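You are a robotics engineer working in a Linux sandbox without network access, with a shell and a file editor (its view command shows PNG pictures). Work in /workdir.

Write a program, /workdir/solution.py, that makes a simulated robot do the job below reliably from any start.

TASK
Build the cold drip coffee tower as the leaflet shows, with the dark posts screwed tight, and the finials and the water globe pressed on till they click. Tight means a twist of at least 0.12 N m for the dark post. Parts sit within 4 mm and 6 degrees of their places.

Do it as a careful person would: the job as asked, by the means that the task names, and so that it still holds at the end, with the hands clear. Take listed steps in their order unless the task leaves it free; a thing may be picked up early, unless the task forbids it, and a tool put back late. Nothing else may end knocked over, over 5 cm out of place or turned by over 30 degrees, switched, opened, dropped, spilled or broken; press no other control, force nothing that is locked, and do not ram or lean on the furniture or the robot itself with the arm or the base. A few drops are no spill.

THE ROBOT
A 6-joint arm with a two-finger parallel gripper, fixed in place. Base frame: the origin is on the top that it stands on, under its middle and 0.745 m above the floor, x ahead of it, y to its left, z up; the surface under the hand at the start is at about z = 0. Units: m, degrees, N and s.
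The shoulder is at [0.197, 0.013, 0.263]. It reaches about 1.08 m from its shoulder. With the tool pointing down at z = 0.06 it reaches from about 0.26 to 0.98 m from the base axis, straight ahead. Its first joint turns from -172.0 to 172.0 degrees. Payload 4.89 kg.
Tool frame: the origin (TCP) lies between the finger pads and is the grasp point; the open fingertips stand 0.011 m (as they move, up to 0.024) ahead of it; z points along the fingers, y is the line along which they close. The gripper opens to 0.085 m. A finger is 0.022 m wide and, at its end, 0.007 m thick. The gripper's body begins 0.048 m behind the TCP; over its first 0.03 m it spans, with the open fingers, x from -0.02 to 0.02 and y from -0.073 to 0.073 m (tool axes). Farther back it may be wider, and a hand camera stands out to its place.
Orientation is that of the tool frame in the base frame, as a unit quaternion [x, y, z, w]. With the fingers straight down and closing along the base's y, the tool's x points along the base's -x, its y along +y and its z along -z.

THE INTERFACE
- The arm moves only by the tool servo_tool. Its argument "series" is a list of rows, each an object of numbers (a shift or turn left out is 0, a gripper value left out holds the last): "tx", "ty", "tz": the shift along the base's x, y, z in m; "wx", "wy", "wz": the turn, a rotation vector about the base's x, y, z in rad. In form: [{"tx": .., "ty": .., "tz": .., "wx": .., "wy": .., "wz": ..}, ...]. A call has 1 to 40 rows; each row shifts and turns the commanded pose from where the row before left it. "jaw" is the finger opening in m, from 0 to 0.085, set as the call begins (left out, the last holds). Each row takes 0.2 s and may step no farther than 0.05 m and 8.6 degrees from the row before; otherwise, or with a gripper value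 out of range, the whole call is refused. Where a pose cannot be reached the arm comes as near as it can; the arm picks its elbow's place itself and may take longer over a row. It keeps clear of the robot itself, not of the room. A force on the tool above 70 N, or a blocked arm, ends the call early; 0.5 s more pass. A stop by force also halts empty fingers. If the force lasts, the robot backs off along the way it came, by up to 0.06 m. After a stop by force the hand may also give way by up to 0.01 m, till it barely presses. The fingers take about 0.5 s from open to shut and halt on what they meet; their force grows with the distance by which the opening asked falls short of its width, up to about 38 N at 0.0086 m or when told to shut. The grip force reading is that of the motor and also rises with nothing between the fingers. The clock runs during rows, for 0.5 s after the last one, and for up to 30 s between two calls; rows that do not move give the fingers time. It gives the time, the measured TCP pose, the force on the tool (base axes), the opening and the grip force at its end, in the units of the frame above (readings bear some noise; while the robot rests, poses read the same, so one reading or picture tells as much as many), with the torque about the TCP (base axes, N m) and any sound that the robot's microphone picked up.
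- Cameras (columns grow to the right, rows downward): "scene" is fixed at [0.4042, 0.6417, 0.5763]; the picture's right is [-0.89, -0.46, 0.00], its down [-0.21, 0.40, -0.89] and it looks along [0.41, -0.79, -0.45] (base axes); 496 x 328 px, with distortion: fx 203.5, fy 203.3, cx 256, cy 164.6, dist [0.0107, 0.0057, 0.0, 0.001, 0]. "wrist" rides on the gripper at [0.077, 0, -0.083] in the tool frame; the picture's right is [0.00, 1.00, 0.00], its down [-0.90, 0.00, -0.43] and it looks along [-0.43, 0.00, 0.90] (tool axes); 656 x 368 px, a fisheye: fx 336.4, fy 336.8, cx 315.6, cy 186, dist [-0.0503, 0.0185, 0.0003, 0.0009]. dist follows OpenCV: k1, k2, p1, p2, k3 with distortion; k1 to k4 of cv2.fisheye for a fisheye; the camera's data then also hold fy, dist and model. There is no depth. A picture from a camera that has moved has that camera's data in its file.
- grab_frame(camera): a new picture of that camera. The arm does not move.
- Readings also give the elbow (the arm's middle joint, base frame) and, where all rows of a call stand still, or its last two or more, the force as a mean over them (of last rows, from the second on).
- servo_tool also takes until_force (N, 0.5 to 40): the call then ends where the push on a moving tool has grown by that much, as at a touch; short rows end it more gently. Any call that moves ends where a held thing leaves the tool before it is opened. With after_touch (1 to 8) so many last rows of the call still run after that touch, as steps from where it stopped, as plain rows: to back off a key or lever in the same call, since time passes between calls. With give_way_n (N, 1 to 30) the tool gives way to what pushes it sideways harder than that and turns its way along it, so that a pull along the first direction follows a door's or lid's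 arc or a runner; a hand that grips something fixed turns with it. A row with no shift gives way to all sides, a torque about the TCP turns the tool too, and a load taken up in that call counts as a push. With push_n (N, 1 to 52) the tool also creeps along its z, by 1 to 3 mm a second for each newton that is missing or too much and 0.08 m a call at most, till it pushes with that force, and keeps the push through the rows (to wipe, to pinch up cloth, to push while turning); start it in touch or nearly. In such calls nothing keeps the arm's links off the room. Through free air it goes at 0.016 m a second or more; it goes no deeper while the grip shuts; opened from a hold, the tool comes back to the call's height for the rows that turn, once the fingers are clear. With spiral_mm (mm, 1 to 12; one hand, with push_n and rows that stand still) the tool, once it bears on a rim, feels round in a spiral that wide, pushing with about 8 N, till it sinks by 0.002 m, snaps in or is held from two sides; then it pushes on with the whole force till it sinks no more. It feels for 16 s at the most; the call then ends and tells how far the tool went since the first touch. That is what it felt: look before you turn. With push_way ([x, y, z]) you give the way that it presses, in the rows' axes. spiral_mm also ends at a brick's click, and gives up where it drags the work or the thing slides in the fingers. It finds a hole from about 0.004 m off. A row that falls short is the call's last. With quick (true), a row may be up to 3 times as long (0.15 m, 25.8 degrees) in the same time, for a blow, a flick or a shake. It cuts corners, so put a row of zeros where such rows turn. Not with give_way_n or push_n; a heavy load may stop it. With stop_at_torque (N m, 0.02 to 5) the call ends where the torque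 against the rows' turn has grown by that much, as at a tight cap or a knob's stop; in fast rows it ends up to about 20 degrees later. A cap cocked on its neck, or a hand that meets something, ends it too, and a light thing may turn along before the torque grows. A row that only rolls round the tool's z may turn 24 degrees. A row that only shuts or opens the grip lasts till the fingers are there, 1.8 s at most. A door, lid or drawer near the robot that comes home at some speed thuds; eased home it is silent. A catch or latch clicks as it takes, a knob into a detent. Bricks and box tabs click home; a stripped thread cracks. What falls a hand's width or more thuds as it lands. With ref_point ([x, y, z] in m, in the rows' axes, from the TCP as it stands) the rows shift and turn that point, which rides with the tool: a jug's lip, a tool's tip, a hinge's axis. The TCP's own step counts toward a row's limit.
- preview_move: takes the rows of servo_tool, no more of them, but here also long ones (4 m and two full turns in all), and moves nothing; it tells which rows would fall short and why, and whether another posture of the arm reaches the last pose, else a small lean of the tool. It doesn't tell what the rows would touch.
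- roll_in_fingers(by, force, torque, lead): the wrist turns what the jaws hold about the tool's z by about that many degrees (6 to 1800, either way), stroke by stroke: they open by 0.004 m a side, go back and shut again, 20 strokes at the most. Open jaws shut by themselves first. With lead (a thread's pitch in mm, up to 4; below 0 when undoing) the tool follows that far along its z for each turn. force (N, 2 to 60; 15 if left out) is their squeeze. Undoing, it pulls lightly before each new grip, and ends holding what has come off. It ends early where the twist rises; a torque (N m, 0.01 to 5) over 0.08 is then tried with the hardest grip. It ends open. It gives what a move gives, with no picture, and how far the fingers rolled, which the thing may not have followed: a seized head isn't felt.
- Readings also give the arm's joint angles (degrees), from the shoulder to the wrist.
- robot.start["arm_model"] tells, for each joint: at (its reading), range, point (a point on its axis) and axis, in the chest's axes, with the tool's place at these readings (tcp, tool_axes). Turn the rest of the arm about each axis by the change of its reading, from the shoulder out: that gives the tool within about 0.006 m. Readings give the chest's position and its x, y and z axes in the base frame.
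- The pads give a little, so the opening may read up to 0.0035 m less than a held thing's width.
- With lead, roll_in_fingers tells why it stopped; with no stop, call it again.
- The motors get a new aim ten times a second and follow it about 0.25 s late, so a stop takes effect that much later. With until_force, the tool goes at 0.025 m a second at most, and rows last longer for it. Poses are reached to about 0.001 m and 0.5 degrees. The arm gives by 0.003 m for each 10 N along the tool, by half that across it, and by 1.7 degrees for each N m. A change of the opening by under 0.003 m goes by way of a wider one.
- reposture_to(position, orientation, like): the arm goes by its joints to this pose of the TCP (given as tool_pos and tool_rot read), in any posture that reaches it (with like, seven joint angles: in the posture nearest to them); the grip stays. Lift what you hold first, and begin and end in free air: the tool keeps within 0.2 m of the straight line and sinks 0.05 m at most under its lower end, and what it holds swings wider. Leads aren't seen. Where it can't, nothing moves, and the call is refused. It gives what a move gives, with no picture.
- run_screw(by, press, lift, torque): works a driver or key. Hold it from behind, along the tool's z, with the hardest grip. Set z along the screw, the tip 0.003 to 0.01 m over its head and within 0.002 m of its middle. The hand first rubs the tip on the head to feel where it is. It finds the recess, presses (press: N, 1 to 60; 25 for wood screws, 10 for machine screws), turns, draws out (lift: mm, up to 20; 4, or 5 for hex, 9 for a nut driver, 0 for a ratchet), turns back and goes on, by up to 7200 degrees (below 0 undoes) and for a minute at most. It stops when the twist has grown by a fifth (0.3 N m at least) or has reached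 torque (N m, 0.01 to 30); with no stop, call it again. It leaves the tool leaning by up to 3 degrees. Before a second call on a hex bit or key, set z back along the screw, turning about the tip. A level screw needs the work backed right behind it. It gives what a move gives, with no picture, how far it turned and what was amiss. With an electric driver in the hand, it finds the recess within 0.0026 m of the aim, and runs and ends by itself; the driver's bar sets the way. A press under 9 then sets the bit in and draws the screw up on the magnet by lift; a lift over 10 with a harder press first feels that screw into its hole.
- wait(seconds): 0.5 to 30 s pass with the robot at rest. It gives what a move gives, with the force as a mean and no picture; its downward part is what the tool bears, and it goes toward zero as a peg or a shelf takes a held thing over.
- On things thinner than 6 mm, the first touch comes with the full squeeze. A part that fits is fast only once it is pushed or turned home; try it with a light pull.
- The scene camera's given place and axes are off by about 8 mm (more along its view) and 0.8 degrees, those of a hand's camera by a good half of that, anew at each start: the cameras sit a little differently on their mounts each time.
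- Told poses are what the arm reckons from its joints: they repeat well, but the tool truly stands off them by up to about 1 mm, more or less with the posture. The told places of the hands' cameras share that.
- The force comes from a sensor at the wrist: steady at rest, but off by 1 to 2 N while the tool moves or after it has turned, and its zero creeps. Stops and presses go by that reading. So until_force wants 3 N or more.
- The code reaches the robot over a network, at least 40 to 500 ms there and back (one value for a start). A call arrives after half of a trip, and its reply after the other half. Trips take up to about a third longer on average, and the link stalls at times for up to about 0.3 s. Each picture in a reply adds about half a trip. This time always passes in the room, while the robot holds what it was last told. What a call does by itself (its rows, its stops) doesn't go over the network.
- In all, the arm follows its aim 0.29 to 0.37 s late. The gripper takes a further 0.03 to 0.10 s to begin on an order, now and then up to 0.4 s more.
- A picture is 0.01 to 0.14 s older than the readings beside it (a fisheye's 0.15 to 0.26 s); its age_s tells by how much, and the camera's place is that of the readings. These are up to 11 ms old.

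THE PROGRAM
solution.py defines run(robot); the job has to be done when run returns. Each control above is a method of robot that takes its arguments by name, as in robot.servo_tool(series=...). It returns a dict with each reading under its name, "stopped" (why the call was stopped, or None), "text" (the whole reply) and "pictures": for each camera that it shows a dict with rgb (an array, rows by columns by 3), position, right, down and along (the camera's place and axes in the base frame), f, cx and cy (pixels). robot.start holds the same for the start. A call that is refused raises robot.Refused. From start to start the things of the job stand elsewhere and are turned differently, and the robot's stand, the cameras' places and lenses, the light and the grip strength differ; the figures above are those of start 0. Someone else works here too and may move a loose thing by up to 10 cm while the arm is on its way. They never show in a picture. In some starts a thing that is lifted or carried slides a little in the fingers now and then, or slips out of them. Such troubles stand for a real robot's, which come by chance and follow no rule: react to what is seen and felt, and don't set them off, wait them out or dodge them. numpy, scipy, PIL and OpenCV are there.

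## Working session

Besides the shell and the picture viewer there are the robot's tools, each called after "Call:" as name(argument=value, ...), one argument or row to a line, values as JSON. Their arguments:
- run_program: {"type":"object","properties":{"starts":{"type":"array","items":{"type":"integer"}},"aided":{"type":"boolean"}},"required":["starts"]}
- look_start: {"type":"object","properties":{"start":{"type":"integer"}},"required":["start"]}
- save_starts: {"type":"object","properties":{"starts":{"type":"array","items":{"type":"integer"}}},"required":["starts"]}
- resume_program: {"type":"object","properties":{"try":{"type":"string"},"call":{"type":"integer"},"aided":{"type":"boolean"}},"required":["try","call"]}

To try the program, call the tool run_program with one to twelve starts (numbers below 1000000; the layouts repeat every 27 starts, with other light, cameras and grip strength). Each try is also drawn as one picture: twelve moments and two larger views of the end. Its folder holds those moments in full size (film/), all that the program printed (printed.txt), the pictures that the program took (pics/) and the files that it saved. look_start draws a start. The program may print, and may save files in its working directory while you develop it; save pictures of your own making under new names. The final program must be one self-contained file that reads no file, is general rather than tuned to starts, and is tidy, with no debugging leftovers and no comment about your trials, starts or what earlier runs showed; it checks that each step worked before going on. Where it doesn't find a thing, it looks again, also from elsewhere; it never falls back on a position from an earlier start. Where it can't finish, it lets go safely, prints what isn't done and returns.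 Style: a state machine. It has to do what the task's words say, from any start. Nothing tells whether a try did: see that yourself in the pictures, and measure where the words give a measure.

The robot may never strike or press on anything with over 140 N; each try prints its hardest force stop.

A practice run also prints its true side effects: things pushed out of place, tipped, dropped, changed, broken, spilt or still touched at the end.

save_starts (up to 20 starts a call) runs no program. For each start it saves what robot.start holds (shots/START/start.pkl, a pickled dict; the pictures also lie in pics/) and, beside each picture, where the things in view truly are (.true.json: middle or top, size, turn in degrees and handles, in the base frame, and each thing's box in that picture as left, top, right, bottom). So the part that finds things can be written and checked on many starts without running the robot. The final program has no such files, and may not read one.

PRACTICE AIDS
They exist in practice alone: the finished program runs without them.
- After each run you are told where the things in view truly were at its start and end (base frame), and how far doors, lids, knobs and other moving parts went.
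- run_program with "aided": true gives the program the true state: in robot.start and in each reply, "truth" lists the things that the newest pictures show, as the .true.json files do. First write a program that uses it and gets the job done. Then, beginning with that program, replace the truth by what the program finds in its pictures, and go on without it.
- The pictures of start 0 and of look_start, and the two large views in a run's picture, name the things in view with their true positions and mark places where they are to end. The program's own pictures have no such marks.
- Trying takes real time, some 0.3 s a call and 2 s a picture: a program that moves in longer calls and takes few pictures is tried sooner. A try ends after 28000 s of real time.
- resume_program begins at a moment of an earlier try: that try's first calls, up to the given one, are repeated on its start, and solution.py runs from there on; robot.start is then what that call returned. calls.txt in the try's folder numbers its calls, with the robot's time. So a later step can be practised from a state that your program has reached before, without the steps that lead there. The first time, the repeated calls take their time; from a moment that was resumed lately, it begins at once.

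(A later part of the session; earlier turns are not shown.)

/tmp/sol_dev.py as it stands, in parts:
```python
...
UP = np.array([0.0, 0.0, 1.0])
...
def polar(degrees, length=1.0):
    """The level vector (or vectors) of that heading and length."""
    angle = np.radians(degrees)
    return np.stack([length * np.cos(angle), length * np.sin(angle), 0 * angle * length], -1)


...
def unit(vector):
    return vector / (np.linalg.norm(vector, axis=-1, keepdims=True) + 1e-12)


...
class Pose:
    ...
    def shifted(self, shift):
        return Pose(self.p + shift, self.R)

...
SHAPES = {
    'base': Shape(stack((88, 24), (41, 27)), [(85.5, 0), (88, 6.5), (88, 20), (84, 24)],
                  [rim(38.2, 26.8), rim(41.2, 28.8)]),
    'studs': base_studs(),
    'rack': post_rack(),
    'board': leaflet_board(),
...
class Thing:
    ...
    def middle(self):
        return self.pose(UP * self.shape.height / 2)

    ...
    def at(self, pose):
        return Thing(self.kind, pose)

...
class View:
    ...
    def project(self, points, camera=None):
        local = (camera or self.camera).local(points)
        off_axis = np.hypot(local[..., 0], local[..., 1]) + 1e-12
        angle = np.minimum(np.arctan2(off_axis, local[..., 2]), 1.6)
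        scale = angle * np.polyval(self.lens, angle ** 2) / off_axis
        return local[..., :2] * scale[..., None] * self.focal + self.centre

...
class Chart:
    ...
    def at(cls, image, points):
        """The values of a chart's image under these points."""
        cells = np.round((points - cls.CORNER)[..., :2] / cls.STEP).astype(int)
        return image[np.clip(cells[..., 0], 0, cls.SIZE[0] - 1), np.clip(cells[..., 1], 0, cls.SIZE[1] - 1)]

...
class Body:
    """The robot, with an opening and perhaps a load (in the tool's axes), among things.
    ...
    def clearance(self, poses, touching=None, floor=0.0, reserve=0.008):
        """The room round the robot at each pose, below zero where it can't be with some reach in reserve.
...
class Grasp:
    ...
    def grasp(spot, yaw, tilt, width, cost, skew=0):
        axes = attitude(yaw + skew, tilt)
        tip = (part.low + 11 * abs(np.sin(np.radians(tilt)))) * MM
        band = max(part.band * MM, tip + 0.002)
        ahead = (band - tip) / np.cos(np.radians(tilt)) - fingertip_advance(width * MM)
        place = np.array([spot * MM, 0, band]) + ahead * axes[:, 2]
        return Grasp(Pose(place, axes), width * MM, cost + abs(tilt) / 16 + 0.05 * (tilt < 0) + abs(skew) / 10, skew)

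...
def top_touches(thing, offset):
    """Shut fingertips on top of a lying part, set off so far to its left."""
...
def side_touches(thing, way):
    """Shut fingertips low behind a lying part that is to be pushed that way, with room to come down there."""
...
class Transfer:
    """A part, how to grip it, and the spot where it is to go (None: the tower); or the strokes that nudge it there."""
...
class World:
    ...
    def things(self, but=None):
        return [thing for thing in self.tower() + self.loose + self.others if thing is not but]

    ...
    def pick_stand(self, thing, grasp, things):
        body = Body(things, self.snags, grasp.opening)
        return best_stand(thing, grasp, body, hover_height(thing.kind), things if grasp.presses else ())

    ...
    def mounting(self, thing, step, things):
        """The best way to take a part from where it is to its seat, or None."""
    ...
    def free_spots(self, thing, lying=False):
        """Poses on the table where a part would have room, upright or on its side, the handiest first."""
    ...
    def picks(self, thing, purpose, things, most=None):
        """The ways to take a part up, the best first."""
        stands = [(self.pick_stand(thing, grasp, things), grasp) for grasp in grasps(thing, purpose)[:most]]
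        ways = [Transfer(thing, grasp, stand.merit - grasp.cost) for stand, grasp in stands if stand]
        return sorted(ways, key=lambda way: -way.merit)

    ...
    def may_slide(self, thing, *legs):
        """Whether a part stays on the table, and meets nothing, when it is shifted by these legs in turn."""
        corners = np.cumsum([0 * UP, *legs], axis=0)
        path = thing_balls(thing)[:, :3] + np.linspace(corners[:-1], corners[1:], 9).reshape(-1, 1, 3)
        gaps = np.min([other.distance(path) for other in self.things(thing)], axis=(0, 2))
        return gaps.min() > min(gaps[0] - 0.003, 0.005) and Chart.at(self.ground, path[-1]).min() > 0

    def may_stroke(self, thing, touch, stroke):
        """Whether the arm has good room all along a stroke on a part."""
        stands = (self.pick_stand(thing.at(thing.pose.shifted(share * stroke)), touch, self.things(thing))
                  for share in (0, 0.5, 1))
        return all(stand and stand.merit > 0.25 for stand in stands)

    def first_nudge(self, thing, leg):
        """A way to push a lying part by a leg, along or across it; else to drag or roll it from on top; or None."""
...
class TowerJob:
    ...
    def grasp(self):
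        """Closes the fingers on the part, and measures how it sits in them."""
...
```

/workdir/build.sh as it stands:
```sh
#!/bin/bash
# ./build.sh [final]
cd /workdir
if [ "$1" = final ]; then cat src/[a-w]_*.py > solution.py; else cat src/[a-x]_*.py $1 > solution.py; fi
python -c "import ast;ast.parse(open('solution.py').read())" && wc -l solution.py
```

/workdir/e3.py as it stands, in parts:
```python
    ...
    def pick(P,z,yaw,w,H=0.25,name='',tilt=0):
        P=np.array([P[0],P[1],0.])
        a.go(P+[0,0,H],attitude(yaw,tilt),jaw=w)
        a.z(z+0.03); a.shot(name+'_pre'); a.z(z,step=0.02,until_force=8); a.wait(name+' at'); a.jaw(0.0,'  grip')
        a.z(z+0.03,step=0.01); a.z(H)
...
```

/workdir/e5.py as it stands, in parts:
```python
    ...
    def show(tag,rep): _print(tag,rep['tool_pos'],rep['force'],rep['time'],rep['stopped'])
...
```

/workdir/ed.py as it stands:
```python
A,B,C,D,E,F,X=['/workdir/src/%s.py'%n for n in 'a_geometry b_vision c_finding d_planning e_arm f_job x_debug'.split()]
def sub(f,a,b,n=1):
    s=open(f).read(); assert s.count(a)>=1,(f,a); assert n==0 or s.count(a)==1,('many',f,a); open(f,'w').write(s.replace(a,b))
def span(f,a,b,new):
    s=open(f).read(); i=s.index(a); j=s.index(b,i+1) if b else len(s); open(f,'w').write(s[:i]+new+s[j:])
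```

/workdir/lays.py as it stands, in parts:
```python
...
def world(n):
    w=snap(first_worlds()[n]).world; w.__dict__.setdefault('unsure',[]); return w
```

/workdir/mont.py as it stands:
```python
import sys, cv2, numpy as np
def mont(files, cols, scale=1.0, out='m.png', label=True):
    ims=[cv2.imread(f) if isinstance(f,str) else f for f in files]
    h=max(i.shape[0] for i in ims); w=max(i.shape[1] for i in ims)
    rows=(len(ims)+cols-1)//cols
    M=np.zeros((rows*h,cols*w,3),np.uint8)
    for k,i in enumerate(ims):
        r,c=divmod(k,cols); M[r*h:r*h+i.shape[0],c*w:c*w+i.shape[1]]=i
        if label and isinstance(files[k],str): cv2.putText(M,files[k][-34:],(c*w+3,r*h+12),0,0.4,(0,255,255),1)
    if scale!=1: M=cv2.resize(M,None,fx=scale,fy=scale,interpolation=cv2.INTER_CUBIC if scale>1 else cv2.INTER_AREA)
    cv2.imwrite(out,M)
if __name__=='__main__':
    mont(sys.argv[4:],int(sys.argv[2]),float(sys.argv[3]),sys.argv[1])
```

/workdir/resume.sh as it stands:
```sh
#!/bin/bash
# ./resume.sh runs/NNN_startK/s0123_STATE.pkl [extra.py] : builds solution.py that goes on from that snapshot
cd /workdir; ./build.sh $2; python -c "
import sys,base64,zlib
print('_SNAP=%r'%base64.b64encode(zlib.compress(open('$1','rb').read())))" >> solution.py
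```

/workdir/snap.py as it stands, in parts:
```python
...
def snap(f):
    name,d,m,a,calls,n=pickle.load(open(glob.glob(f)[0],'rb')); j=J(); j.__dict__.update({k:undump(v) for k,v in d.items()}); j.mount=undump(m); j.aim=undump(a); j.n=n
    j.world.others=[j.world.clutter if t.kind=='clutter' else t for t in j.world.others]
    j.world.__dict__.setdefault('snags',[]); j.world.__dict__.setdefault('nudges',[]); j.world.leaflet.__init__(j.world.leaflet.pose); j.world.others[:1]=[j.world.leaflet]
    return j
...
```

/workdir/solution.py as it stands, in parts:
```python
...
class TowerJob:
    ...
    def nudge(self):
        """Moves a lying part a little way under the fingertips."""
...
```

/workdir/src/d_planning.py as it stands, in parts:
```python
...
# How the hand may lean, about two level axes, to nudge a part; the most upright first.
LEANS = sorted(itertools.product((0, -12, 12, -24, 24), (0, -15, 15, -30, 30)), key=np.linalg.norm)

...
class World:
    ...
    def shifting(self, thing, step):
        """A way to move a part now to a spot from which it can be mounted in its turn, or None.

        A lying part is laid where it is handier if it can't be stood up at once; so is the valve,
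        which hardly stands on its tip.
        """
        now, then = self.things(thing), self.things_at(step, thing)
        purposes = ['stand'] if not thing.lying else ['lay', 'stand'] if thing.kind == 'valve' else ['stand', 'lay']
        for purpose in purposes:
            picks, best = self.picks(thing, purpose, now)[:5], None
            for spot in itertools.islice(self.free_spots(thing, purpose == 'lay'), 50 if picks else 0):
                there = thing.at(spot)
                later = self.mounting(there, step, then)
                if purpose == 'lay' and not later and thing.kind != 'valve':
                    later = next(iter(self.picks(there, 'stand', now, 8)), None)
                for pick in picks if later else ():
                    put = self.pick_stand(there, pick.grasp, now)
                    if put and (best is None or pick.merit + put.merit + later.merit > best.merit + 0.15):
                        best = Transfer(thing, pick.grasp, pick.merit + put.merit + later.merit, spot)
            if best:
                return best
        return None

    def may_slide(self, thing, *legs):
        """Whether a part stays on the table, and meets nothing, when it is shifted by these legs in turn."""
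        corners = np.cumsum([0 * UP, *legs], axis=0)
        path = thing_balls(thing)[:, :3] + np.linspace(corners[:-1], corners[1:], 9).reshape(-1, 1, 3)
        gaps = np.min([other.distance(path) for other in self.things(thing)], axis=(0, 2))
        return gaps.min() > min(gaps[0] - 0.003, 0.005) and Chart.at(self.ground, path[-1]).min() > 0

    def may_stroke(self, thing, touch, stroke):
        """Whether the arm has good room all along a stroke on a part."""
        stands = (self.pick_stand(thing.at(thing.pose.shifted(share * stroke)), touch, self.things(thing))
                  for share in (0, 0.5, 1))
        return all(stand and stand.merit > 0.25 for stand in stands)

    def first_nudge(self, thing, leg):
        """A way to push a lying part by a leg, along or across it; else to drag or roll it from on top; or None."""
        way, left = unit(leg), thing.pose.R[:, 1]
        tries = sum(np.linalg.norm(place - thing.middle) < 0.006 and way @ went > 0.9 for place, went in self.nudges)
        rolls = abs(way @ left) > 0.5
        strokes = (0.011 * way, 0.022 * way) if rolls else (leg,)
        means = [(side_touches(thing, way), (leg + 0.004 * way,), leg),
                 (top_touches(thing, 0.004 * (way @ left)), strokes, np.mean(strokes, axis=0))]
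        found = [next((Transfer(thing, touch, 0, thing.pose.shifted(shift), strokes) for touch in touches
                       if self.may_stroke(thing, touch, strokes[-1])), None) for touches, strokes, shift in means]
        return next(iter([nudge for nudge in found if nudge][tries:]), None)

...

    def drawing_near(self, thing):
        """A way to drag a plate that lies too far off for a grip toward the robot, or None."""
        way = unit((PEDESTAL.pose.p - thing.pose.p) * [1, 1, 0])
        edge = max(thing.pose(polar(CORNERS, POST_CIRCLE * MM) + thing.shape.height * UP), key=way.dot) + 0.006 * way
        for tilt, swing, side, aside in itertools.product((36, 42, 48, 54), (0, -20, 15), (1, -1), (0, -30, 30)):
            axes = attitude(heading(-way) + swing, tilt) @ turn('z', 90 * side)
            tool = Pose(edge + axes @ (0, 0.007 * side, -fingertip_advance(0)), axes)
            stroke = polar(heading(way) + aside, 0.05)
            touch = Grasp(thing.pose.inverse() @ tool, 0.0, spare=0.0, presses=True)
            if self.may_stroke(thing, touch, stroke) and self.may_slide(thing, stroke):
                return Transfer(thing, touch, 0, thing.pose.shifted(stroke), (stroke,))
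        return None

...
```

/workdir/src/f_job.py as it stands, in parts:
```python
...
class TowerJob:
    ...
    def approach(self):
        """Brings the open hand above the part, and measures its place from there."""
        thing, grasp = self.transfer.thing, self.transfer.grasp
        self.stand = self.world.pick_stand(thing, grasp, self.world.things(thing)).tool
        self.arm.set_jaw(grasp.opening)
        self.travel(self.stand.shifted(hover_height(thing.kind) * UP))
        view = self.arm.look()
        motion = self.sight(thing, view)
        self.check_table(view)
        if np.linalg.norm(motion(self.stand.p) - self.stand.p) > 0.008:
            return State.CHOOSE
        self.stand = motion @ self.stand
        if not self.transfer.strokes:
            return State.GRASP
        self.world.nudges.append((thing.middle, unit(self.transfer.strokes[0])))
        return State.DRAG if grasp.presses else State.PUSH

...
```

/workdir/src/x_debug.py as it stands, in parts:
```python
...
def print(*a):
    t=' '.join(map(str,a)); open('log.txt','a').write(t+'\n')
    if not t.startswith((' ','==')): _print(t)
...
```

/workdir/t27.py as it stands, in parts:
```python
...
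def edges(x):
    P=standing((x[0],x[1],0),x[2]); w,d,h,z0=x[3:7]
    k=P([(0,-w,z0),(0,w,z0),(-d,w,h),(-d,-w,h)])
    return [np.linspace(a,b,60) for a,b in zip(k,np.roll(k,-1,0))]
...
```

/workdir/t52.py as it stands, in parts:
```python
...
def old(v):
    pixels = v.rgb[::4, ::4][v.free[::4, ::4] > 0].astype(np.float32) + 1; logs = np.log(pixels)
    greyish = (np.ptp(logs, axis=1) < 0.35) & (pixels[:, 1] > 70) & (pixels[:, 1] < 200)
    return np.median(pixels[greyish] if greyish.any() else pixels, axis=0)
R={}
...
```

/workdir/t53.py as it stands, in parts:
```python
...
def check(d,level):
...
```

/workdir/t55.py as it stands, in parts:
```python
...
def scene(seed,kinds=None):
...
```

View /workdir/pics/m1.png

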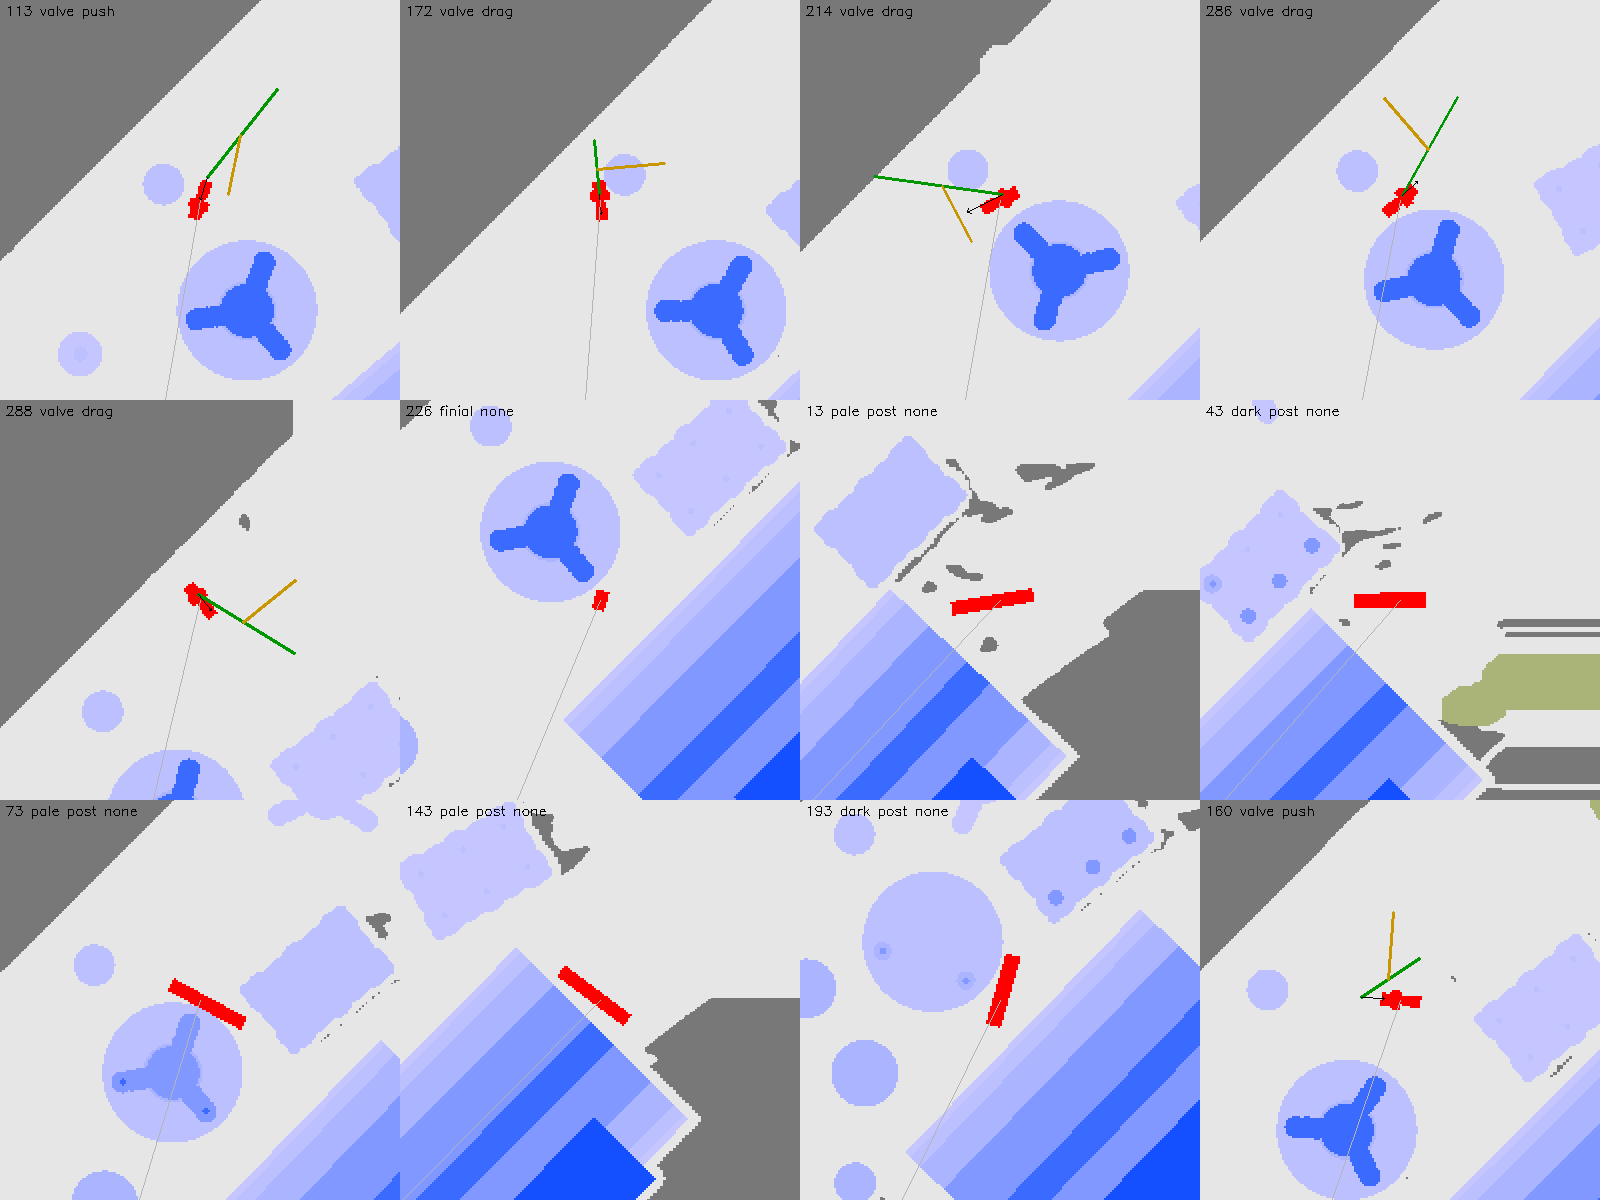

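```bash
cd /workdir && cat > t57.py <<'EOF'
from t56 import *
for s in (160,288):
    w,t,n,gap=scene(s,['valve','finial'])
    now=w.things(t); P=w.picks(t,'lay',now); print(s,len(P),[(round(p.merit,2),p.grasp.skew,show(t.pose@p.grasp.hand)[20:45]) for p in P[:8]])
    for spot in itertools.islice(w.free_spots(t,True),50):
        there=t.at(spot); later=w.mounting(there,w.done,now)
        if later: print('  ',spot.p.round(2),round(float(spot.yaw)),'later %.2f'%later.merit,[int(bool(w.pick_stand(there,p.grasp,now))) for p in P[:12]])
EOF
python t57.py
```

```text
160 43 [(np.float64(0.71), 0, '2] yaw -94 tilt -30 roll '), (np.float64(0.6), 0, ' ] yaw -94 tilt -36 roll '), (np.float64(0.44), 0, '3] yaw -94 tilt -24 roll '), (np.float64(0.37), 0, '9] yaw -94 tilt -42 roll '), (np.float64(0.3), 0, '3] yaw 86 tilt 24 roll -1'), (np.float64(0.23), 12, '2] yaw -82 tilt -30 roll '), (np.float64(0.22), 0, '4] yaw -90 tilt -18 roll '), (np.float64(0.14), 12, '3] yaw -82 tilt -24 roll ')]
   [ 0.77 -0.26  0.  ] 0 later -0.22 [0, 0, 0, 0, 0, 0, 0, 0, 0, 0, 0, 0]
   [ 0.78 -0.23  0.  ] -90 later -0.04 [0, 0, 0, 0, 0, 0, 0, 0, 0, 0, 0, 0]
   [ 0.78 -0.23  0.  ] -45 later -0.19 [0, 0, 0, 0, 0, 0, 0, 0, 0, 0, 0, 0]
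   [ 0.78 -0.21  0.  ] 0 later -0.53 [0, 0, 0, 0, 0, 0, 0, 0, 0, 0, 0, 0]
   [ 0.78 -0.21  0.  ] 45 later -0.20 [0, 0, 0, 0, 0, 0, 0, 0, 0, 0, 0, 0]
   [ 0.78 -0.18  0.  ] -45 later 0.03 [0, 0, 0, 0, 0, 0, 0, 0, 0, 0, 0, 0]
   [ 0.8  -0.18  0.  ] -90 later 0.28 [0, 0, 0, 0, 0, 0, 0, 0, 0, 0, 0, 0]
   [ 0.83 -0.21  0.  ] 45 later -0.42 [0, 0, 0, 0, 0, 0, 0, 0, 0, 0, 0, 0]
   [ 0.83 -0.21  0.  ] -90 later 0.28 [0, 0, 0, 0, 0, 0, 0, 0, 0, 0, 0, 0]
   [ 0.84 -0.23  0.  ] -135 later -0.50 [0, 0, 0, 0, 0, 0, 0, 0, 0, 0, 0, 0]
   [ 0.78 -0.17  0.  ] 0 later -1.12 [0, 0, 0, 0, 0, 0, 0, 0, 0, 0, 0, 0]
   [ 0.75 -0.26  0.  ] -45 later -0.21 [0, 0, 0, 0, 0, 0, 0, 0, 0, 0, 0, 0]
   [ 0.84 -0.17  0.  ] -90 later 0.33 [0, 0, 0, 0, 0, 0, 0, 0, 0, 0, 0, 0]
   [ 0.87 -0.23  0.  ] -90 later -0.05 [0, 0, 0, 0, 0, 0, 0, 0, 0, 0, 0, 0]
   [ 0.86 -0.18  0.  ] 45 later -0.94 [0, 0, 0, 0, 0, 0, 1, 0, 0, 1, 1, 0]
   [ 0.72 -0.29  0.  ] 0 later -0.20 [0, 0, 0, 0, 0, 0, 0, 0, 0, 0, 1, 0]
   [ 0.66 -0.32  0.  ] 0 later 0.05 [0, 0, 0, 0, 0, 0, 0, 0, 0, 0, 0, 0]
288 26 [(np.float64(0.04), 0, '7] yaw -141 tilt -48 roll'), (np.float64(-0.08), 12, '3] yaw 51 tilt 24 roll -7'), (np.float64(-0.13), 12, ' ] yaw 51 tilt 36 roll -7'), (np.float64(-0.14), 12, '3] yaw -129 tilt -24 roll'), (np.float64(-0.15), 12, '2] yaw 51 tilt 30 roll -7'), (np.float64(-0.16), 12, '9] yaw -129 tilt -42 roll'), (np.float64(-0.18), 12, ' ] yaw -129 tilt -36 roll'), (np.float64(-0.21), 12, '2] yaw -129 tilt -30 roll')]
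   [ 0.83 -0.2   0.  ] -90 later 0.26 [0, 0, 0, 0, 0, 0, 0, 0, 0, 0, 0, 0]
   [ 0.89 -0.21  0.  ] -135 later -0.41 [0, 0, 0, 0, 0, 0, 0, 0, 0, 0, 0, 0]
   [ 0.89 -0.21  0.  ] -90 later -0.02 [0, 0, 0, 0, 0, 0, 0, 0, 0, 0, 0, 0]
   [ 0.86 -0.17  0.  ] -90 later 0.33 [0, 0, 0, 0, 0, 0, 0, 0, 0, 0, 0, 0]
   [ 0.86 -0.24  0.  ] -90 later 0.17 [0, 0, 0, 0, 0, 0, 0, 0, 0, 0, 0, 0]
   [ 0.9  -0.17  0.  ] -90 later -0.03 [0, 0, 0, 0, 0, 0, 0, 0, 0, 0, 0, 0]
   [ 0.86 -0.26  0.  ] -135 later -0.49 [0, 0, 0, 0, 0, 0, 0, 0, 0, 0, 0, 0]
   [ 0.89 -0.12  0.  ] -90 later 0.32 [0, 0, 0, 0, 0, 0, 0, 0, 0, 0, 0, 0]
   [ 0.86 -0.29  0.  ] -90 later -0.39 [0, 0, 0, 0, 0, 0, 0, 0, 0, 0, 0, 0]
   [ 0.81 -0.24  0.  ] -90 later -0.11 [0, 0, 0, 0, 0, 0, 0, 0, 0, 0, 0, 0]
   [ 0.81 -0.15  0.  ] -45 later -0.29 [0, 0, 0, 0, 0, 0, 0, 0, 0, 0, 0, 0]
```

```bash
cd /workdir && python - <<'EOF'
from ed import *
span(D,"            picks, best = self.picks(thing, purpose, now)[:5], None","    def may_slide",'''            picks, best = self.picks(thing, purpose, now)[:5], None
            for index, spot in enumerate(self.free_spots(thing, purpose == 'lay') if picks else ()):
                if index >= (50 if best else 250):
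                    break
                there = thing.at(spot)
                puts = [(pick, self.pick_stand(there, pick.grasp, now)) for pick in picks]
                puts = [(pick.merit + put.merit, pick.grasp) for pick, put in puts if put]
                later = puts and self.mounting(there, step, then)
                if puts and not later and purpose == 'lay' and thing.kind != 'valve':
                    later = next(iter(self.picks(there, 'stand', now, 8)), None)
                for merit, grasp in puts if later else ():
                    if best is None or merit + later.merit > best.merit + 0.15:
                        best = Transfer(thing, grasp, merit + later.merit, spot)
            if best:
                return best
        return None

''')
span(D,"    def first_nudge(self","    def drawing_near",'''    def nudge(self, thing, leg, from_top):
        """A way to push a lying part by a leg, or to drag or roll it from on top; None if it was tried in vain."""
        way, left = unit(leg), thing.pose.R[:, 1]
        if any(np.linalg.norm(place - thing.middle) < 0.006 and way @ went > 0.9 and pressed == from_top
               for place, went, pressed in self.nudges):
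            return None
        if from_top:
            touches = top_touches(thing, 0.004 * (way @ left))
            strokes = (0.011 * way, 0.022 * way) if abs(way @ left) > 0.5 else (leg,)
            leg = np.mean(strokes, axis=0)
        else:
            touches, strokes = side_touches(thing, way), (leg + 0.004 * way,)
        touch = next((touch for touch in touches if self.may_stroke(thing, touch, strokes[-1])), None)
        return touch and Transfer(thing, touch, 0, thing.pose.shifted(leg), strokes)

    def nudging(self, thing):
        """The first leg of a way to shift a lying part along and aside, till the fingers get round it.

        A short part can also be pushed aslant. Pushing is surer than dragging.
        """
        ways, helpful = itertools.product(np.arange(-4, 5) * 0.025, np.arange(-3, 4) * 0.0165), []
        for along, aside in sorted(ways, key=lambda way: abs(way[0]) + 2 * abs(way[1]))[1:]:
            legs = [polar(thing.pose.yaw, along)] * bool(along) + [aside * thing.pose.R[:, 1]] * bool(aside)
            pushes = legs if 'post' in thing.kind else [sum(legs)]
            may_drag, may_push = self.may_slide(thing, *legs), self.may_slide(thing, *pushes)
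            if (may_drag or may_push) and self.picks(thing.at(thing.pose.shifted(sum(legs))), 'lay', self.things(thing)):
                helpful += legs[:may_drag]
                push = may_push and self.nudge(thing, pushes[0], False)
                if push:
                    return push
        return next(filter(None, (self.nudge(thing, leg, True) for leg in helpful)), None)

''')
sub(F,"self.world.nudges.append((thing.middle, unit(self.transfer.strokes[0])))","self.world.nudges.append((thing.middle, unit(self.transfer.strokes[0]), grasp.presses))")
EOF
time python t56.py 113 172 214 286 288 226 80 88 73 140 193 160 | grep -v "^  "
```

```text
Traceback (most recent call last):
  File "/workdir/t56.py", line 30, in <module>
    o,u=outcome(w,t); print(a,t.kind,o); best(w,t,2); ims.append(plot(w,t,u,'%s %s %s'%(a,t.kind,o)))
        ~~~~~~~^^^^^
  File "/workdir/t55.py", line 26, in outcome
    u=w.freeing(t,last)
  File "/tmp/sol_dev.py", line 1555, in freeing
    return self.nudging(thing) if shift is None and thing.lying else shift
           ~~~~~~~~~~~~^^^^^^^
  File "/tmp/sol_dev.py", line 1525, in nudging
    helpful += legs[:may_drag]
               ~~~~^^^^^^^^^^^
TypeError: slice indices must be integers or None or have an __index__ method

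real	0m2.025s
user	0m2.127s
sys	0m0.059s
```

```bash
cd /workdir && python - <<'EOF'
from ed import *
span(D,"            may_drag, may_push = self.may_slide","    def drawing_near",'''            may_drag, may_push = self.may_slide(thing, *legs), self.may_slide(thing, *pushes)
            there = thing.at(thing.pose.shifted(sum(legs)))
            if (may_drag or may_push) and self.picks(there, 'lay', self.things(thing)):
                push = may_push and self.nudge(thing, pushes[0], False)
                if push:
                    return push
                drags += legs[:1] if may_drag else []
        return next(filter(None, (self.nudge(thing, leg, True) for leg in drags)), None)

''')
sub(D,"ways, helpful = ","ways, drags = ")
EOF
time python t56.py 113 172 214 286 288 226 80 88 73 140 193 160 | grep -v "^  "
```

```text
113 valve push
172 valve push
214 valve drag
286 valve drag
288 valve lay
226 finial push
80 finial drag
88 finial push
73 pale post none
140 finial drag
193 dark post none
160 valve lay
real	2m13.769s
user	2m12.690s
sys	0m0.926s
```

```bash
cd /workdir && cat > t58.py <<'EOF'
from t56 import *
for s in map(int,sys.argv[1:]):
    w,t,n,gap=scene(s,['valve','finial','dark post','pale post'][:4 if s%2 else 2]); print(s,t.kind,t.middle.round(3),round(float(t.pose.yaw)),w.base.pose.p.round(3))
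    for a in range(0,360,45):
        way=polar(t.pose.yaw+a); out=[]
        for g in side_touches(t,way):
            b=Body(w.things(t),[],0); p=t.pose@g.hand
            out.append((b.clearance([q.shifted(k*way) for q in (p,p.shifted(.05*UP)) for k in (0,.03)],()).min(),p,b))
        c,p,b=max(out,key=lambda x:x[0])
        print('  ',a,[(bool(w.may_slide(t,d*way)),len(w.picks(t.at(t.pose.shifted(d*way)),'lay',w.things(t)))) for d in (.025,.05,.075)],'%.4f'%c,show(p),why(b,p,()))
EOF
python t58.py 214 286 80 73
```

```text
214 valve [ 0.773 -0.122  0.011] -62 [ 0.684 -0.196  0.   ]
   0 [(True, 0), (True, 11), (True, 24)] 0.0052 [ 0.749 -0.087  0.029] yaw -62 tilt 30 roll 49 span 0.498 0.125 [('base', 0.017), ('block', 0.017), ('self', 0.024)]
   45 [(True, 5), (True, 15), (True, 24)] 0.0016 [ 0.739 -0.103  0.029] yaw -94 tilt 27 roll 83 span 0.496 0.091 [('base', 0.002), ('self', 0.018), ('studs', 0.018)]
   90 [(False, 0), (False, 7), (False, 4)] -0.0127 [ 0.742 -0.128  0.029] yaw -56 tilt 25 roll 38 span 0.487 0.136 [('dark post', -0.013), ('base', -0.01), ('ring plate', -0.003)]
   135 [(False, 0), (False, 0), (False, 0)] -0.0157 [ 0.756 -0.147  0.029] yaw -107 tilt 30 roll 95 span 0.550 0.079 [('base', -0.016), ('dark post', -0.012), ('pale post', -0.005)]
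   180 [(True, 0), (True, 22), (True, 66)] 0.0000 [ 0.801 -0.156  0.029] yaw -159 tilt 25 roll 137 span 0.771 0.037 [('finial', 0.001), ('base', 0.014), ('pale post', 0.016)]
   225 [(False, 0), (False, 0), (False, 0)] -0.0055 [ 0.812 -0.13   0.028] yaw -114 tilt 14 roll 97 span 0.794 0.021 [('finial', -0.002), ('block', 0.004), ('finial', 0.008)]
   270 [(False, 0), (False, 0), (False, 0)] -0.0123 [ 0.788 -0.104  0.029] yaw -56 tilt 25 roll 41 span 0.531 0.133 [('block', -0.012), ('pale post', -0.001), ('dark post', 0.003)]
   315 [(False, 0), (False, 0), (False, 0)] -0.0087 [ 0.775 -0.085  0.029] yaw -107 tilt 15 roll 95 span 0.539 0.079 [('block', -0.009), ('pale post', 0.005), ('valve plate', 0.006)]
286 valve [ 0.773 -0.134  0.011] -49 [ 0.674 -0.177  0.   ]
   0 [(True, 13), (True, 21), (True, 26)] -0.0019 [ 0.742 -0.098  0.026] yaw -139 tilt -0 roll 122 span 0.502 0.052 [('base', 0.001), ('ring plate', 0.012), ('dark post', 0.014)]
   45 [(True, 16), (True, 19), (True, 21)] -0.0157 [ 0.752 -0.141  0.029] yaw 176 tilt 30 roll 149 span 0.750 0.025 [('base', -0.016), ('finial', -0.002), ('dark post', 0.002)]
   90 [(True, 3), (False, 3), (False, 0)] -0.0164 [ 0.745 -0.145  0.027] yaw -139 tilt -0 roll 118 span 0.520 0.056 [('base', -0.016), ('pale post', -0.016), ('valve plate', -0.016)]
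   135 [(True, 0), (False, 0), (False, 3)] -0.0035 [ 0.778 -0.177  0.029] yaw 163 tilt 27 roll 155 span 0.758 0.019 [('base', -0.004), ('dark post', 0.01), ('self', 0.018)]
   180 [(False, 0), (False, 0), (False, 0)] 0.0041 [ 0.808 -0.168  0.028] yaw -146 tilt 14 roll 118 span 0.796 0.019 [('finial', 0.004), ('self', 0.02), ('base', 0.02)]
   225 [(False, 0), (False, 0), (False, 0)] 0.0006 [ 0.815 -0.142  0.029] yaw 176 tilt 30 roll 159 span 0.799 0.015 [('finial', 0.001), ('finial', 0.006), ('block', 0.015)]
   270 [(False, 0), (False, 0), (False, 0)] -0.0082 [ 0.805 -0.119  0.029] yaw -139 tilt 15 roll 117 span 0.770 0.046 [('finial', -0.008), ('block', -0.007), ('pale post', 0.007)]
   315 [(False, 0), (False, 0), (False, 3)] -0.0019 [ 0.767 -0.098  0.029] yaw -94 tilt 30 roll 84 span 0.535 0.09 [('block', -0.0), ('base', 0.012), ('pale post', 0.017)]
80 finial [ 0.601 -0.109  0.009] -130 [ 0.675 -0.173  0.   ]
   0 [(True, 0), (True, 0), (True, 15)] 0.0019 [ 0.611 -0.081  0.027] yaw -130 tilt 0 roll 110 span 0.369 0.064 [('base', 0.004), ('ring plate', 0.008), ('dark post', 0.011)]
   45 [(False, 0), (False, 0), (False, 0)] -0.0026 [ 0.588 -0.076  0.029] yaw -85 tilt 15 roll 67 span 0.326 0.107 [('base', 0.02), ('leaflet', 0.021), ('self', 0.023)]
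   90 [(False, 0), (False, 0), (False, 0)] -0.0095 [ 0.583 -0.083  0.029] yaw 63 tilt -27 roll -70 span 0.382 0.104 [('self', 0.018), ('base', 0.018), ('studs', 0.018)]
   135 [(False, 0), (False, 0), (False, 0)] -0.0024 [ 0.566 -0.103  0.029] yaw 5 tilt 15 roll -31 span 0.329 0.143 [('base', 0.02), ('self', 0.023), ('studs', 0.023)]
   180 [(True, 0), (True, 1), (True, 36)] 0.0019 [ 0.576 -0.123  0.027] yaw 50 tilt -0 roll -76 span 0.337 0.098 [('base', 0.004), ('leaflet', 0.013), ('self', 0.023)]
   225 [(True, 12), (True, 59), (True, 124)] -0.0146 [ 0.598 -0.139  0.027] yaw 95 tilt -0 roll -126 span 0.392 0.048 [('base', -0.015), ('ring plate', -0.013), ('dark post', -0.01)]
   270 [(True, 35), (True, 107), (True, 131)] -0.0151 [ 0.613 -0.119  0.027] yaw -130 tilt -0 roll 106 span 0.397 0.068 [('base', -0.015), ('ring plate', -0.012), ('dark post', -0.006)]
   315 [(True, 17), (True, 75), (True, 94)] -0.0152 [ 0.62  -0.098  0.029] yaw -79 tilt 25 roll 62 span 0.384 0.112 [('base', -0.015), ('dark post', 0.005), ('ring plate', 0.012)]
73 pale post [ 0.765 -0.214  0.009] 61 [ 0.675 -0.179  0.   ]
   0 [(True, 17), (True, 50), (False, 50)] -0.0011 [ 0.734 -0.283  0.027] yaw 61 tilt -0 roll -94 span 0.671 0.08 [('rack', -0.001), ('base', 0.013), ('pale post', 0.025)]
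   45 [(False, 0), (False, 0), (False, 0)] -0.0017 [ 0.781 -0.249  0.029] yaw 106 tilt 15 roll -135 span 0.734 0.039 [('rack', 0.002), ('base', 0.019), ('self', 0.027)]
   90 [(False, 0), (False, 0), (False, 0)] -0.0104 [ 0.793 -0.218  0.029] yaw -125 tilt 25 roll 105 span 0.745 0.069 [('ring plate', 0.018), ('base', 0.019), ('dark post', 0.02)]
   135 [(False, 0), (False, 0), (False, 0)] -0.0009 [ 0.808 -0.201  0.026] yaw -74 tilt 0 roll 58 span 0.779 0.036 [('self', 0.02), ('base', 0.02), ('studs', 0.02)]
   180 [(True, 0), (False, 0), (False, 0)] 0.0137 [ 0.813 -0.146  0.029] yaw -119 tilt 15 roll 100 span 0.777 0.038 [('block', 0.014), ('self', 0.023), ('base', 0.023)]
   225 [(False, 15), (False, 61), (False, 43)] -0.0162 [ 0.76  -0.178  0.028] yaw -164 tilt 12 roll 142 span 0.656 0.032 [('base', -0.016), ('ring plate', -0.007), ('dark post', -0.002)]
   270 [(False, 49), (False, 202), (False, 278)] -0.0180 [ 0.753 -0.202  0.029] yaw -29 tilt -30 roll 10 span 0.754 0.061 [('base', -0.018), ('dark post', -0.012), ('ring plate', -0.009)]
   315 [(True, 67), (True, 221), (True, 383)] -0.0162 [ 0.732 -0.229  0.028] yaw 106 tilt 12 roll -140 span 0.630 0.034 [('base', -0.016), ('ring plate', -0.011), ('pale post', -0.01)]
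```

```bash
cd /workdir && python - <<'EOF'
from ed import *
sub(D,"itertools.product((0, -12, 12, -24, 24), (0, -15, 15, -30, 30))","itertools.product(range(-36, 37, 12), range(-45, 46, 15))")
span(D,"    def may_stroke","    def nudge(",'''    def may_stroke(self, thing, touch, stroke):
        """Whether the arm has room all along a stroke; some to spare if it presses, as it may slide off."""
        stands = (self.pick_stand(thing.at(thing.pose.shifted(share * stroke)), touch, self.things(thing))
                  for share in (0, 1, 0.5))
        return all(stand and stand.merit > (0.25 if touch.presses else -0.1) for stand in stands)

''')
EOF
time python t56.py 113 172 214 286 226 80 88 140  | grep -v "^  "
```

```text
113 valve push
172 valve push
214 valve push
286 valve drag
226 finial push
80 finial push
88 finial push
140 finial push
real	1m4.593s
user	1m3.693s
sys	0m0.632s
```

```bash
cd /workdir && ls runs/030_start113/s05[01]*; ./resume.sh runs/030_start113/s0510_CHOOSE.pkl; sed -n 508,513p runs/030_start113/calls.txt | cut -c1-150
```

```text
runs/030_start113/s0510_APPROACH.pkl
runs/030_start113/s0510_CHOOSE.pkl
runs/030_start113/s0510_INSPECT.pkl
2250 solution.py
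508 1057.0 s servo_tool
509 1058.1 s wait
510 1058.2 s grab_frame
511 1066.3 s servo_tool
512 1068.9 s servo_tool
513 1074.4 s servo_tool
```

Call:
resume_program(
  try="030_start113",
  call=510,
)

```text
start 113: the program ran to its end; ended at 1251 s after 128 calls; force stops 0; side effects: none; picture: runs/033_start113/film.png
truly, at the start (base frame, m): tower base middle [0.653, -0.187, 0.018], turned 131.0 degrees; pale post middle [0.835, -0.484, 0.082], turned 127.0 degrees; pale post middle [0.799, -0.436, 0.082], turned 127.0 degrees; pale post middle [0.763, -0.389, 0.082], turned 127.0 degrees; coffee carafe middle [0.516, -0.06, 0.041], turned 116.0 degrees; wide ring plate middle [0.864, -0.233, 0.005], turned -44.0 degrees; grounds glass middle [0.503, 0.105, 0.035], turned 131.0 degrees; ceramic filter middle [0.727, -0.056, 0.025], turned -59.0 degrees; drip dish middle [0.594, 0.144, 0.009], turned 53.0 degrees; valve plate middle [0.972, -0.361, 0.005], turned 132.0 degrees; globe lid middle [0.597, 0.023, 0.016], turned -4.0 degrees; dark post middle [0.883, -0.448, 0.079], turned 127.0 degrees; brass finial middle [0.318, 0.117, 0.013], turned -57.0 degrees; dark post middle [0.847, -0.4, 0.079], turned 127.0 degrees; brass finial middle [0.488, 0.17, 0.013], turned 140.0 degrees; dark post middle [0.81, -0.352, 0.079], turned 127.0 degrees
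truly, at the end (base frame, m): tower base middle [0.652, -0.186, 0.018], turned 130.0 degrees; pale post middle [0.603, -0.226, 0.188], turned -153.0 degrees; pale post middle [0.64, -0.122, 0.188], turned 88.0 degrees; coffee carafe middle [0.651, -0.184, 0.065], turned 117.0 degrees; wide ring plate middle [0.649, -0.169, 0.121], turned 10.0 degrees; grounds glass middle [0.652, -0.184, 0.153], turned 113.0 degrees; ceramic filter middle [0.651, -0.183, 0.155], turned -69.0 degrees; drip dish middle [0.651, -0.184, 0.19], turned 23.0 degrees; valve plate middle [0.649, -0.169, 0.235], turned 10.0 degrees; drip valve middle [0.652, -0.184, 0.236], turned 13.0 degrees; globe lid middle [0.651, -0.183, 0.338], turned -24.0 degrees; brass finial middle [0.712, -0.207, 0.253], turned 132.0 degrees; dark post middle [0.603, -0.227, 0.083], turned 104.0 degrees; brass finial middle [0.641, -0.122, 0.253], turned 121.0 degrees; dark post middle [0.641, -0.123, 0.083], turned 105.0 degrees; brass finial middle [0.603, -0.226, 0.253], turned 103.0 degrees
The tower is built.
real time 231 cpu 11 calls 638 MB 153
```

```bash
cd /workdir; cut -c1-200 runs/033_start113/log.txt | head -60; cp -r src keep/src_v8b
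```

```text
== step 15 valve [0.812 -0.135 0.002] tilt -60 skew 0 spot [0.787 -0.135 0.002] lean 68 LYING 68 call 510 t 0
    fit v90 valve x1 dof3 score 0.72 n109 d[-0.1 0.3 0.0] r[0.0 0.0 0.3] 
    fit v90 valve x1 dof3 score 0.72 n109 d[-0.1 0.4 0.0] r[0.0 0.0 0.3] 
    feel 6 from [-0.7 -0.6 38.0] to [-0.4 -0.5 0.7] F [-0.1, -0.2, -0.1] w 0.0
    feel 6 from [28.6 -0.1 0.7] to [0.6 0.0 0.9] F [0.1, 0.1, 0.0] w 0.0
    nudged ['[-29.0 -0.4 0.0]']
    fit v91 valve x1 dof3 score 0.27 n95 d[2.4 -0.2 0.0] r[0.0 0.0 -0.2] 
    fit v91 valve x1 dof3 score 0.69 n99 d[-1.8 14.4 0.0] r[0.0 0.0 -2.7] 
== step 15 valve [0.801 -0.133 0.002] tilt -77 skew 0 spot [0.776 -0.132 0.002] lean 68 LYING 68 call 523 t 1083.9
    fit v92 valve x1 dof3 score 0.64 n76 d[0.2 -0.1 0.0] r[0.0 0.0 -0.0] 
    fit v92 valve x1 dof3 score 0.64 n76 d[0.2 -0.1 0.0] r[0.0 0.0 -0.0] 
    feel 6 from [0.0 0.4 38.1] to [0.2 0.4 0.0] F [-0.2, -0.2, 0.0] w 0.0
    feel 6 from [29.2 -0.6 0.0] to [0.5 0.1 -0.1] F [0.6, -0.2, -0.2] w 0.0
    nudged ['[-29.0 1.0 0.0]']
    fit v93 valve x1 dof3 score 0.38 n63 d[4.5 -1.7 0.0] r[0.0 0.0 1.8] 
    fit v93 valve x1 dof3 score 0.69 n55 d[-0.4 13.2 0.0] r[0.0 0.0 2.9] 
== step 15 valve [0.789 -0.129 0.002] tilt -108 skew 24 spot [0.765 -0.005 0.001] lean 68 LYING 68 call 536 t 1103.6
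    fit v94 valve x1 dof3 score 0.73 n129 d[0.6 1.3 0.0] r[0.0 0.0 -0.1] 
    fit v94 valve x1 dof3 score 0.73 n129 d[0.6 1.3 0.0] r[0.0 0.0 -0.1] 
    feel 6 from [-0.1 0.1 37.3] to [0.2 -0.1 0.3] F [0.2, -0.3, 0.0] w 0.0528
    fit v95 valve x1 dof3 score 0.62 n115 d[-0.3 1.1 0.0] r[0.0 0.0 -0.0] 
    fit v95 valve x1 dof3 score 0.61 n114 d[-0.4 0.8 0.0] r[0.0 0.0 -5.1] 
    fit v95 valve x1 dof3 score 0.16 n108 d[-2.0 -3.7 0.0] r[0.0 0.0 -2.3] 
    fit v95 valve x1 dof3 score 0.17 n110 d[0.2 -5.3 0.0] r[0.0 0.0 -1.4] 
    fit v95 valve x1 dof3 score 0.16 n97 d[1.6 4.7 0.0] r[0.0 0.0 1.3] 
    gripped 0.0291 40.6 load [-33.1 -13.0 7.3]
    held v96 match 0.72 -> 0.72 [-0.0 -0.0 0.0] lean 0.0 
    feel 4 from [-0.1 -0.6 26.6] to [0.5 -0.1 5.1] F [-0.2, -0.1, 0.5] w 0.0288
    fit v97 valve x1 dof3 score 0.73 n130 d[0.5 1.3 0.0] r[0.0 0.0 -0.7] 
    fit v97 valve x1 dof3 score 0.73 n130 d[0.5 1.4 0.0] r[0.0 0.0 -0.8] 
== step 15 valve [0.765 -0.004 0.001] tilt -44 skew 0  LYING 68 call 561 t 1141.3
    fit v98 valve x1 dof3 score 0.78 n103 d[-1.3 -0.6 0.0] r[0.0 0.0 -0.7] 
    fit v98 valve x1 dof3 score 0.78 n103 d[-1.3 -0.5 0.0] r[0.0 0.0 -0.1] 
    feel 6 from [-0.7 0.1 38.4] to [-0.6 -0.0 0.2] F [0.0, -0.1, 0.1] w 0.0424
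    fit v99 valve x1 dof3 score 0.78 n85 d[0.9 0.9 0.0] r[0.0 0.0 0.0] 
    gripped 0.0272 40.6 load [-31.0 -0.1 49.4]
   AIM call 576 t 1164.5
    held v100 match 0.75 -> 0.75 [-0.0 0.0 0.0] lean 0.0 
    fit v100 base x15 dof3 score 0.80 n266 d[0.3 1.0 0.0] r[0.0 0.0 -0.1] 
    fit v100 valve plate x1 dof3 score 0.89 n141 d[0.1 0.1 0.0] r[0.0 0.0 -0.0] 
    feel 5 from [-0.1 -0.4 37.8] to [0.3 -0.0 4.9] F [0.0, 0.1, 0.1] w 0.0272
    fit v101 base x16 dof3 score 0.73 n406 d[0.2 0.6 0.0] r[0.0 0.0 0.1] 
    fit v101 valve x1 dof3 score 0.61 n100 d[0.5 0.7 0.1] r[0.0 0.0 0.0] 
== step 16 globe [0.312 -0.031 0.000] tilt -8 skew 0   call 587 t 1179.2
    fit v102 globe x1 dof2 score 0.72 n341 d[0.6 -0.3 0.0] r[0.0 0.0 0.0] 
    fit v102 globe x1 dof2 score 0.72 n341 d[0.6 -0.3 0.0] r[0.0 0.0 0.0] 
    feel 6 from [0.1 0.3 38.0] to [0.2 0.3 -0.5] F [0.1, -0.1, 0.3] w 0.0744
    fit v103 globe x1 dof2 score 0.73 n206 d[1.1 1.0 0.0] r[0.0 0.0 0.0] 
    gripped 0.0496 40.2 load [-11.2 -0.3 86.4]
   AIM call 600 t 1200.1
    held v104 match 0.73 -> 0.73 [-0.0 0.0 0.0] lean 0.0 
    fit v104 base x16 dof3 score 0.77 n499 d[-0.8 -0.7 0.0] r[0.0 0.0 -0.4] 
    fit v104 valve plate x1 dof3 score 0.81 n72 d[0.3 0.2 0.0] r[0.0 0.0 0.0] 
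   ! servo_tool snap stopped in row 11: the force on the tool changed by as much as was asked; the commanded pose now lies on the row's line, as far along as the tool got  [0.3, -0.4, 0.0] 0.0496
    feel 5 from [-0.0 -0.1 21.0] to [0.3 -0.3 5.2] F [-0.1, -0.4, -0.3] w 0.0496
    feel 18 from [0.3 -0.3 12.2] to [0.3 0.4 12.3] F [0.3, -0.3, 0.1] w 0.0496
    fit v105 base x16 dof3 score 0.74 n429 d[0.1 -0.4 0.0] r[0.0 0.0 -0.0] 
    fit v105 globe x1 dof3 score 0.67 n339 d[-1.0 1.0 1.0] r[0.0 0.0 0.0] 
== step 17 lid [0.597 0.024 0.000] tilt -0 skew 0   call 612 t 1215.1
    fit v106 lid x1 dof2 score 0.85 n156 d[-0.4 -0.1 0.0] r[0.0 0.0 0.0] 
```

```bash
cd /workdir && python - <<'EOF'
from ed import *
sub(D,"(leg + 0.004 * way,)","(leg + 0.008 * way,)")
EOF
python -c "import dev"; (timeout 570 python t53.py 0 runs/029_start10[0-9] runs/029_start11[01] > o1.txt 2>&1 &) ; timeout 570 python t53.py 0 runs/030_start11[2-9] runs/030_start12[0-3] > o2.txt 2>&1; sleep 8; cat o1.txt o2.txt
```

```text
100 0 leaf 0 [] base 1.22 miss [] bad [] low [] gr 1.00 cl 0.98
101 0 leaf 0 [] base 1.28 miss [] bad [] low [] gr 1.00 cl 0.97
102 0 leaf 0 [] base 1.29 miss [] bad [] low [] gr 1.01 cl 0.99
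103 0 leaf 0 [] base 1.24 miss [] bad [] low [] gr 1.00 cl 1.02
104 0 leaf 61 [] base 1.22 miss [] bad [] low [] gr 1.02 cl 0.98
105 0 leaf 0 [] base 1.29 miss [] bad [] low [] gr 1.00 cl 0.95
106 0 leaf 0 [] base 1.24 miss [] bad [] low [] gr 1.01 cl 0.95
107 0 leaf 0 [] base 1.26 miss [] bad [] low [] gr 1.00 cl 0.98
108 0 leaf 0 [] base 1.21 miss [] bad [] low [] gr 1.00 cl 0.98
109 0 leaf 0 [] base 1.30 miss [] bad [] low [] gr 1.00 cl 0.97
110 0 leaf 0 [] base 1.27 miss [] bad [] low [] gr 1.01 cl 0.99
111 0 leaf 0 [] base 1.27 miss [] bad [] low [] gr 1.00 cl 0.98
112 0 leaf 664 [] base 1.20 miss [] bad [('valve plate', 1.33, [0.998, -0.372]), ('glass', 1.15, [0.33, 0.103]), ('globe', 1.11, [0.399, -0.038]), ('carafe', 1.02, [0.487, -0.114]), ('filter', 1.02, [0.452, 0.176]), ('pale post', 0.93, [0.728, -0.327])] low [] gr 1.37 cl 0.97
113 0 leaf 0 [] base 1.30 miss [] bad [] low [] gr 1.00 cl 0.99
114 0 leaf 0 [] base 1.27 miss [] bad [] low [] gr 1.00 cl 1.01
115 0 leaf 0 [] base 1.29 miss [] bad [] low [] gr 1.00 cl 0.98
116 0 leaf 0 [] base 1.25 miss [] bad [] low [] gr 1.00 cl 1.01
117 0 leaf 0 [] base 1.29 miss [] bad [] low [] gr 1.00 cl 0.98
118 0 leaf 0 [] base 1.13 miss [] bad [] low [] gr 1.00 cl 0.99
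119 0 leaf 0 [] base 1.17 miss [] bad [] low [] gr 1.00 cl 0.98
120 0 leaf 0 [] base 1.25 miss [] bad [] low [] gr 1.00 cl 0.99
121 0 leaf 0 [] base 1.31 miss [] bad [] low [] gr 1.00 cl 0.99
122 0 leaf 0 [] base 1.29 miss [] bad [] low [] gr 1.01 cl 0.98
123 0 leaf 0 [] base 1.26 miss [] bad [] low [] gr 1.01 cl 0.98
```

```bash
cd /workdir && cat > t59.py <<'EOF'
from t53 import *
from PIL import Image
d='runs/029_start104'; w,V=check(d,0); old=snap(sorted(glob.glob(d+'/s*INSPECT.pkl'))[0]).world
ims=[]
for v in V[:4]:
    im=v.rgb.copy()
    for lf,c in((old.leaflet,(255,0,0)),(w.leaflet,(0,255,0))):
        for p in v.project(lf.pose(SHAPES['board'].edges[:,:3])): cv2.circle(im,tuple(p.round().astype(int).tolist()),1,c,-1)
    ims.append(im)
Image.fromarray(np.vstack([np.hstack(ims[:2]),np.hstack(ims[2:])])).save('pics/m1.png')
EOF
python t59.py
```

```text
104 0 leaf 61 [] base 1.22 miss [] bad [] low [] gr 1.02 cl 0.98
```

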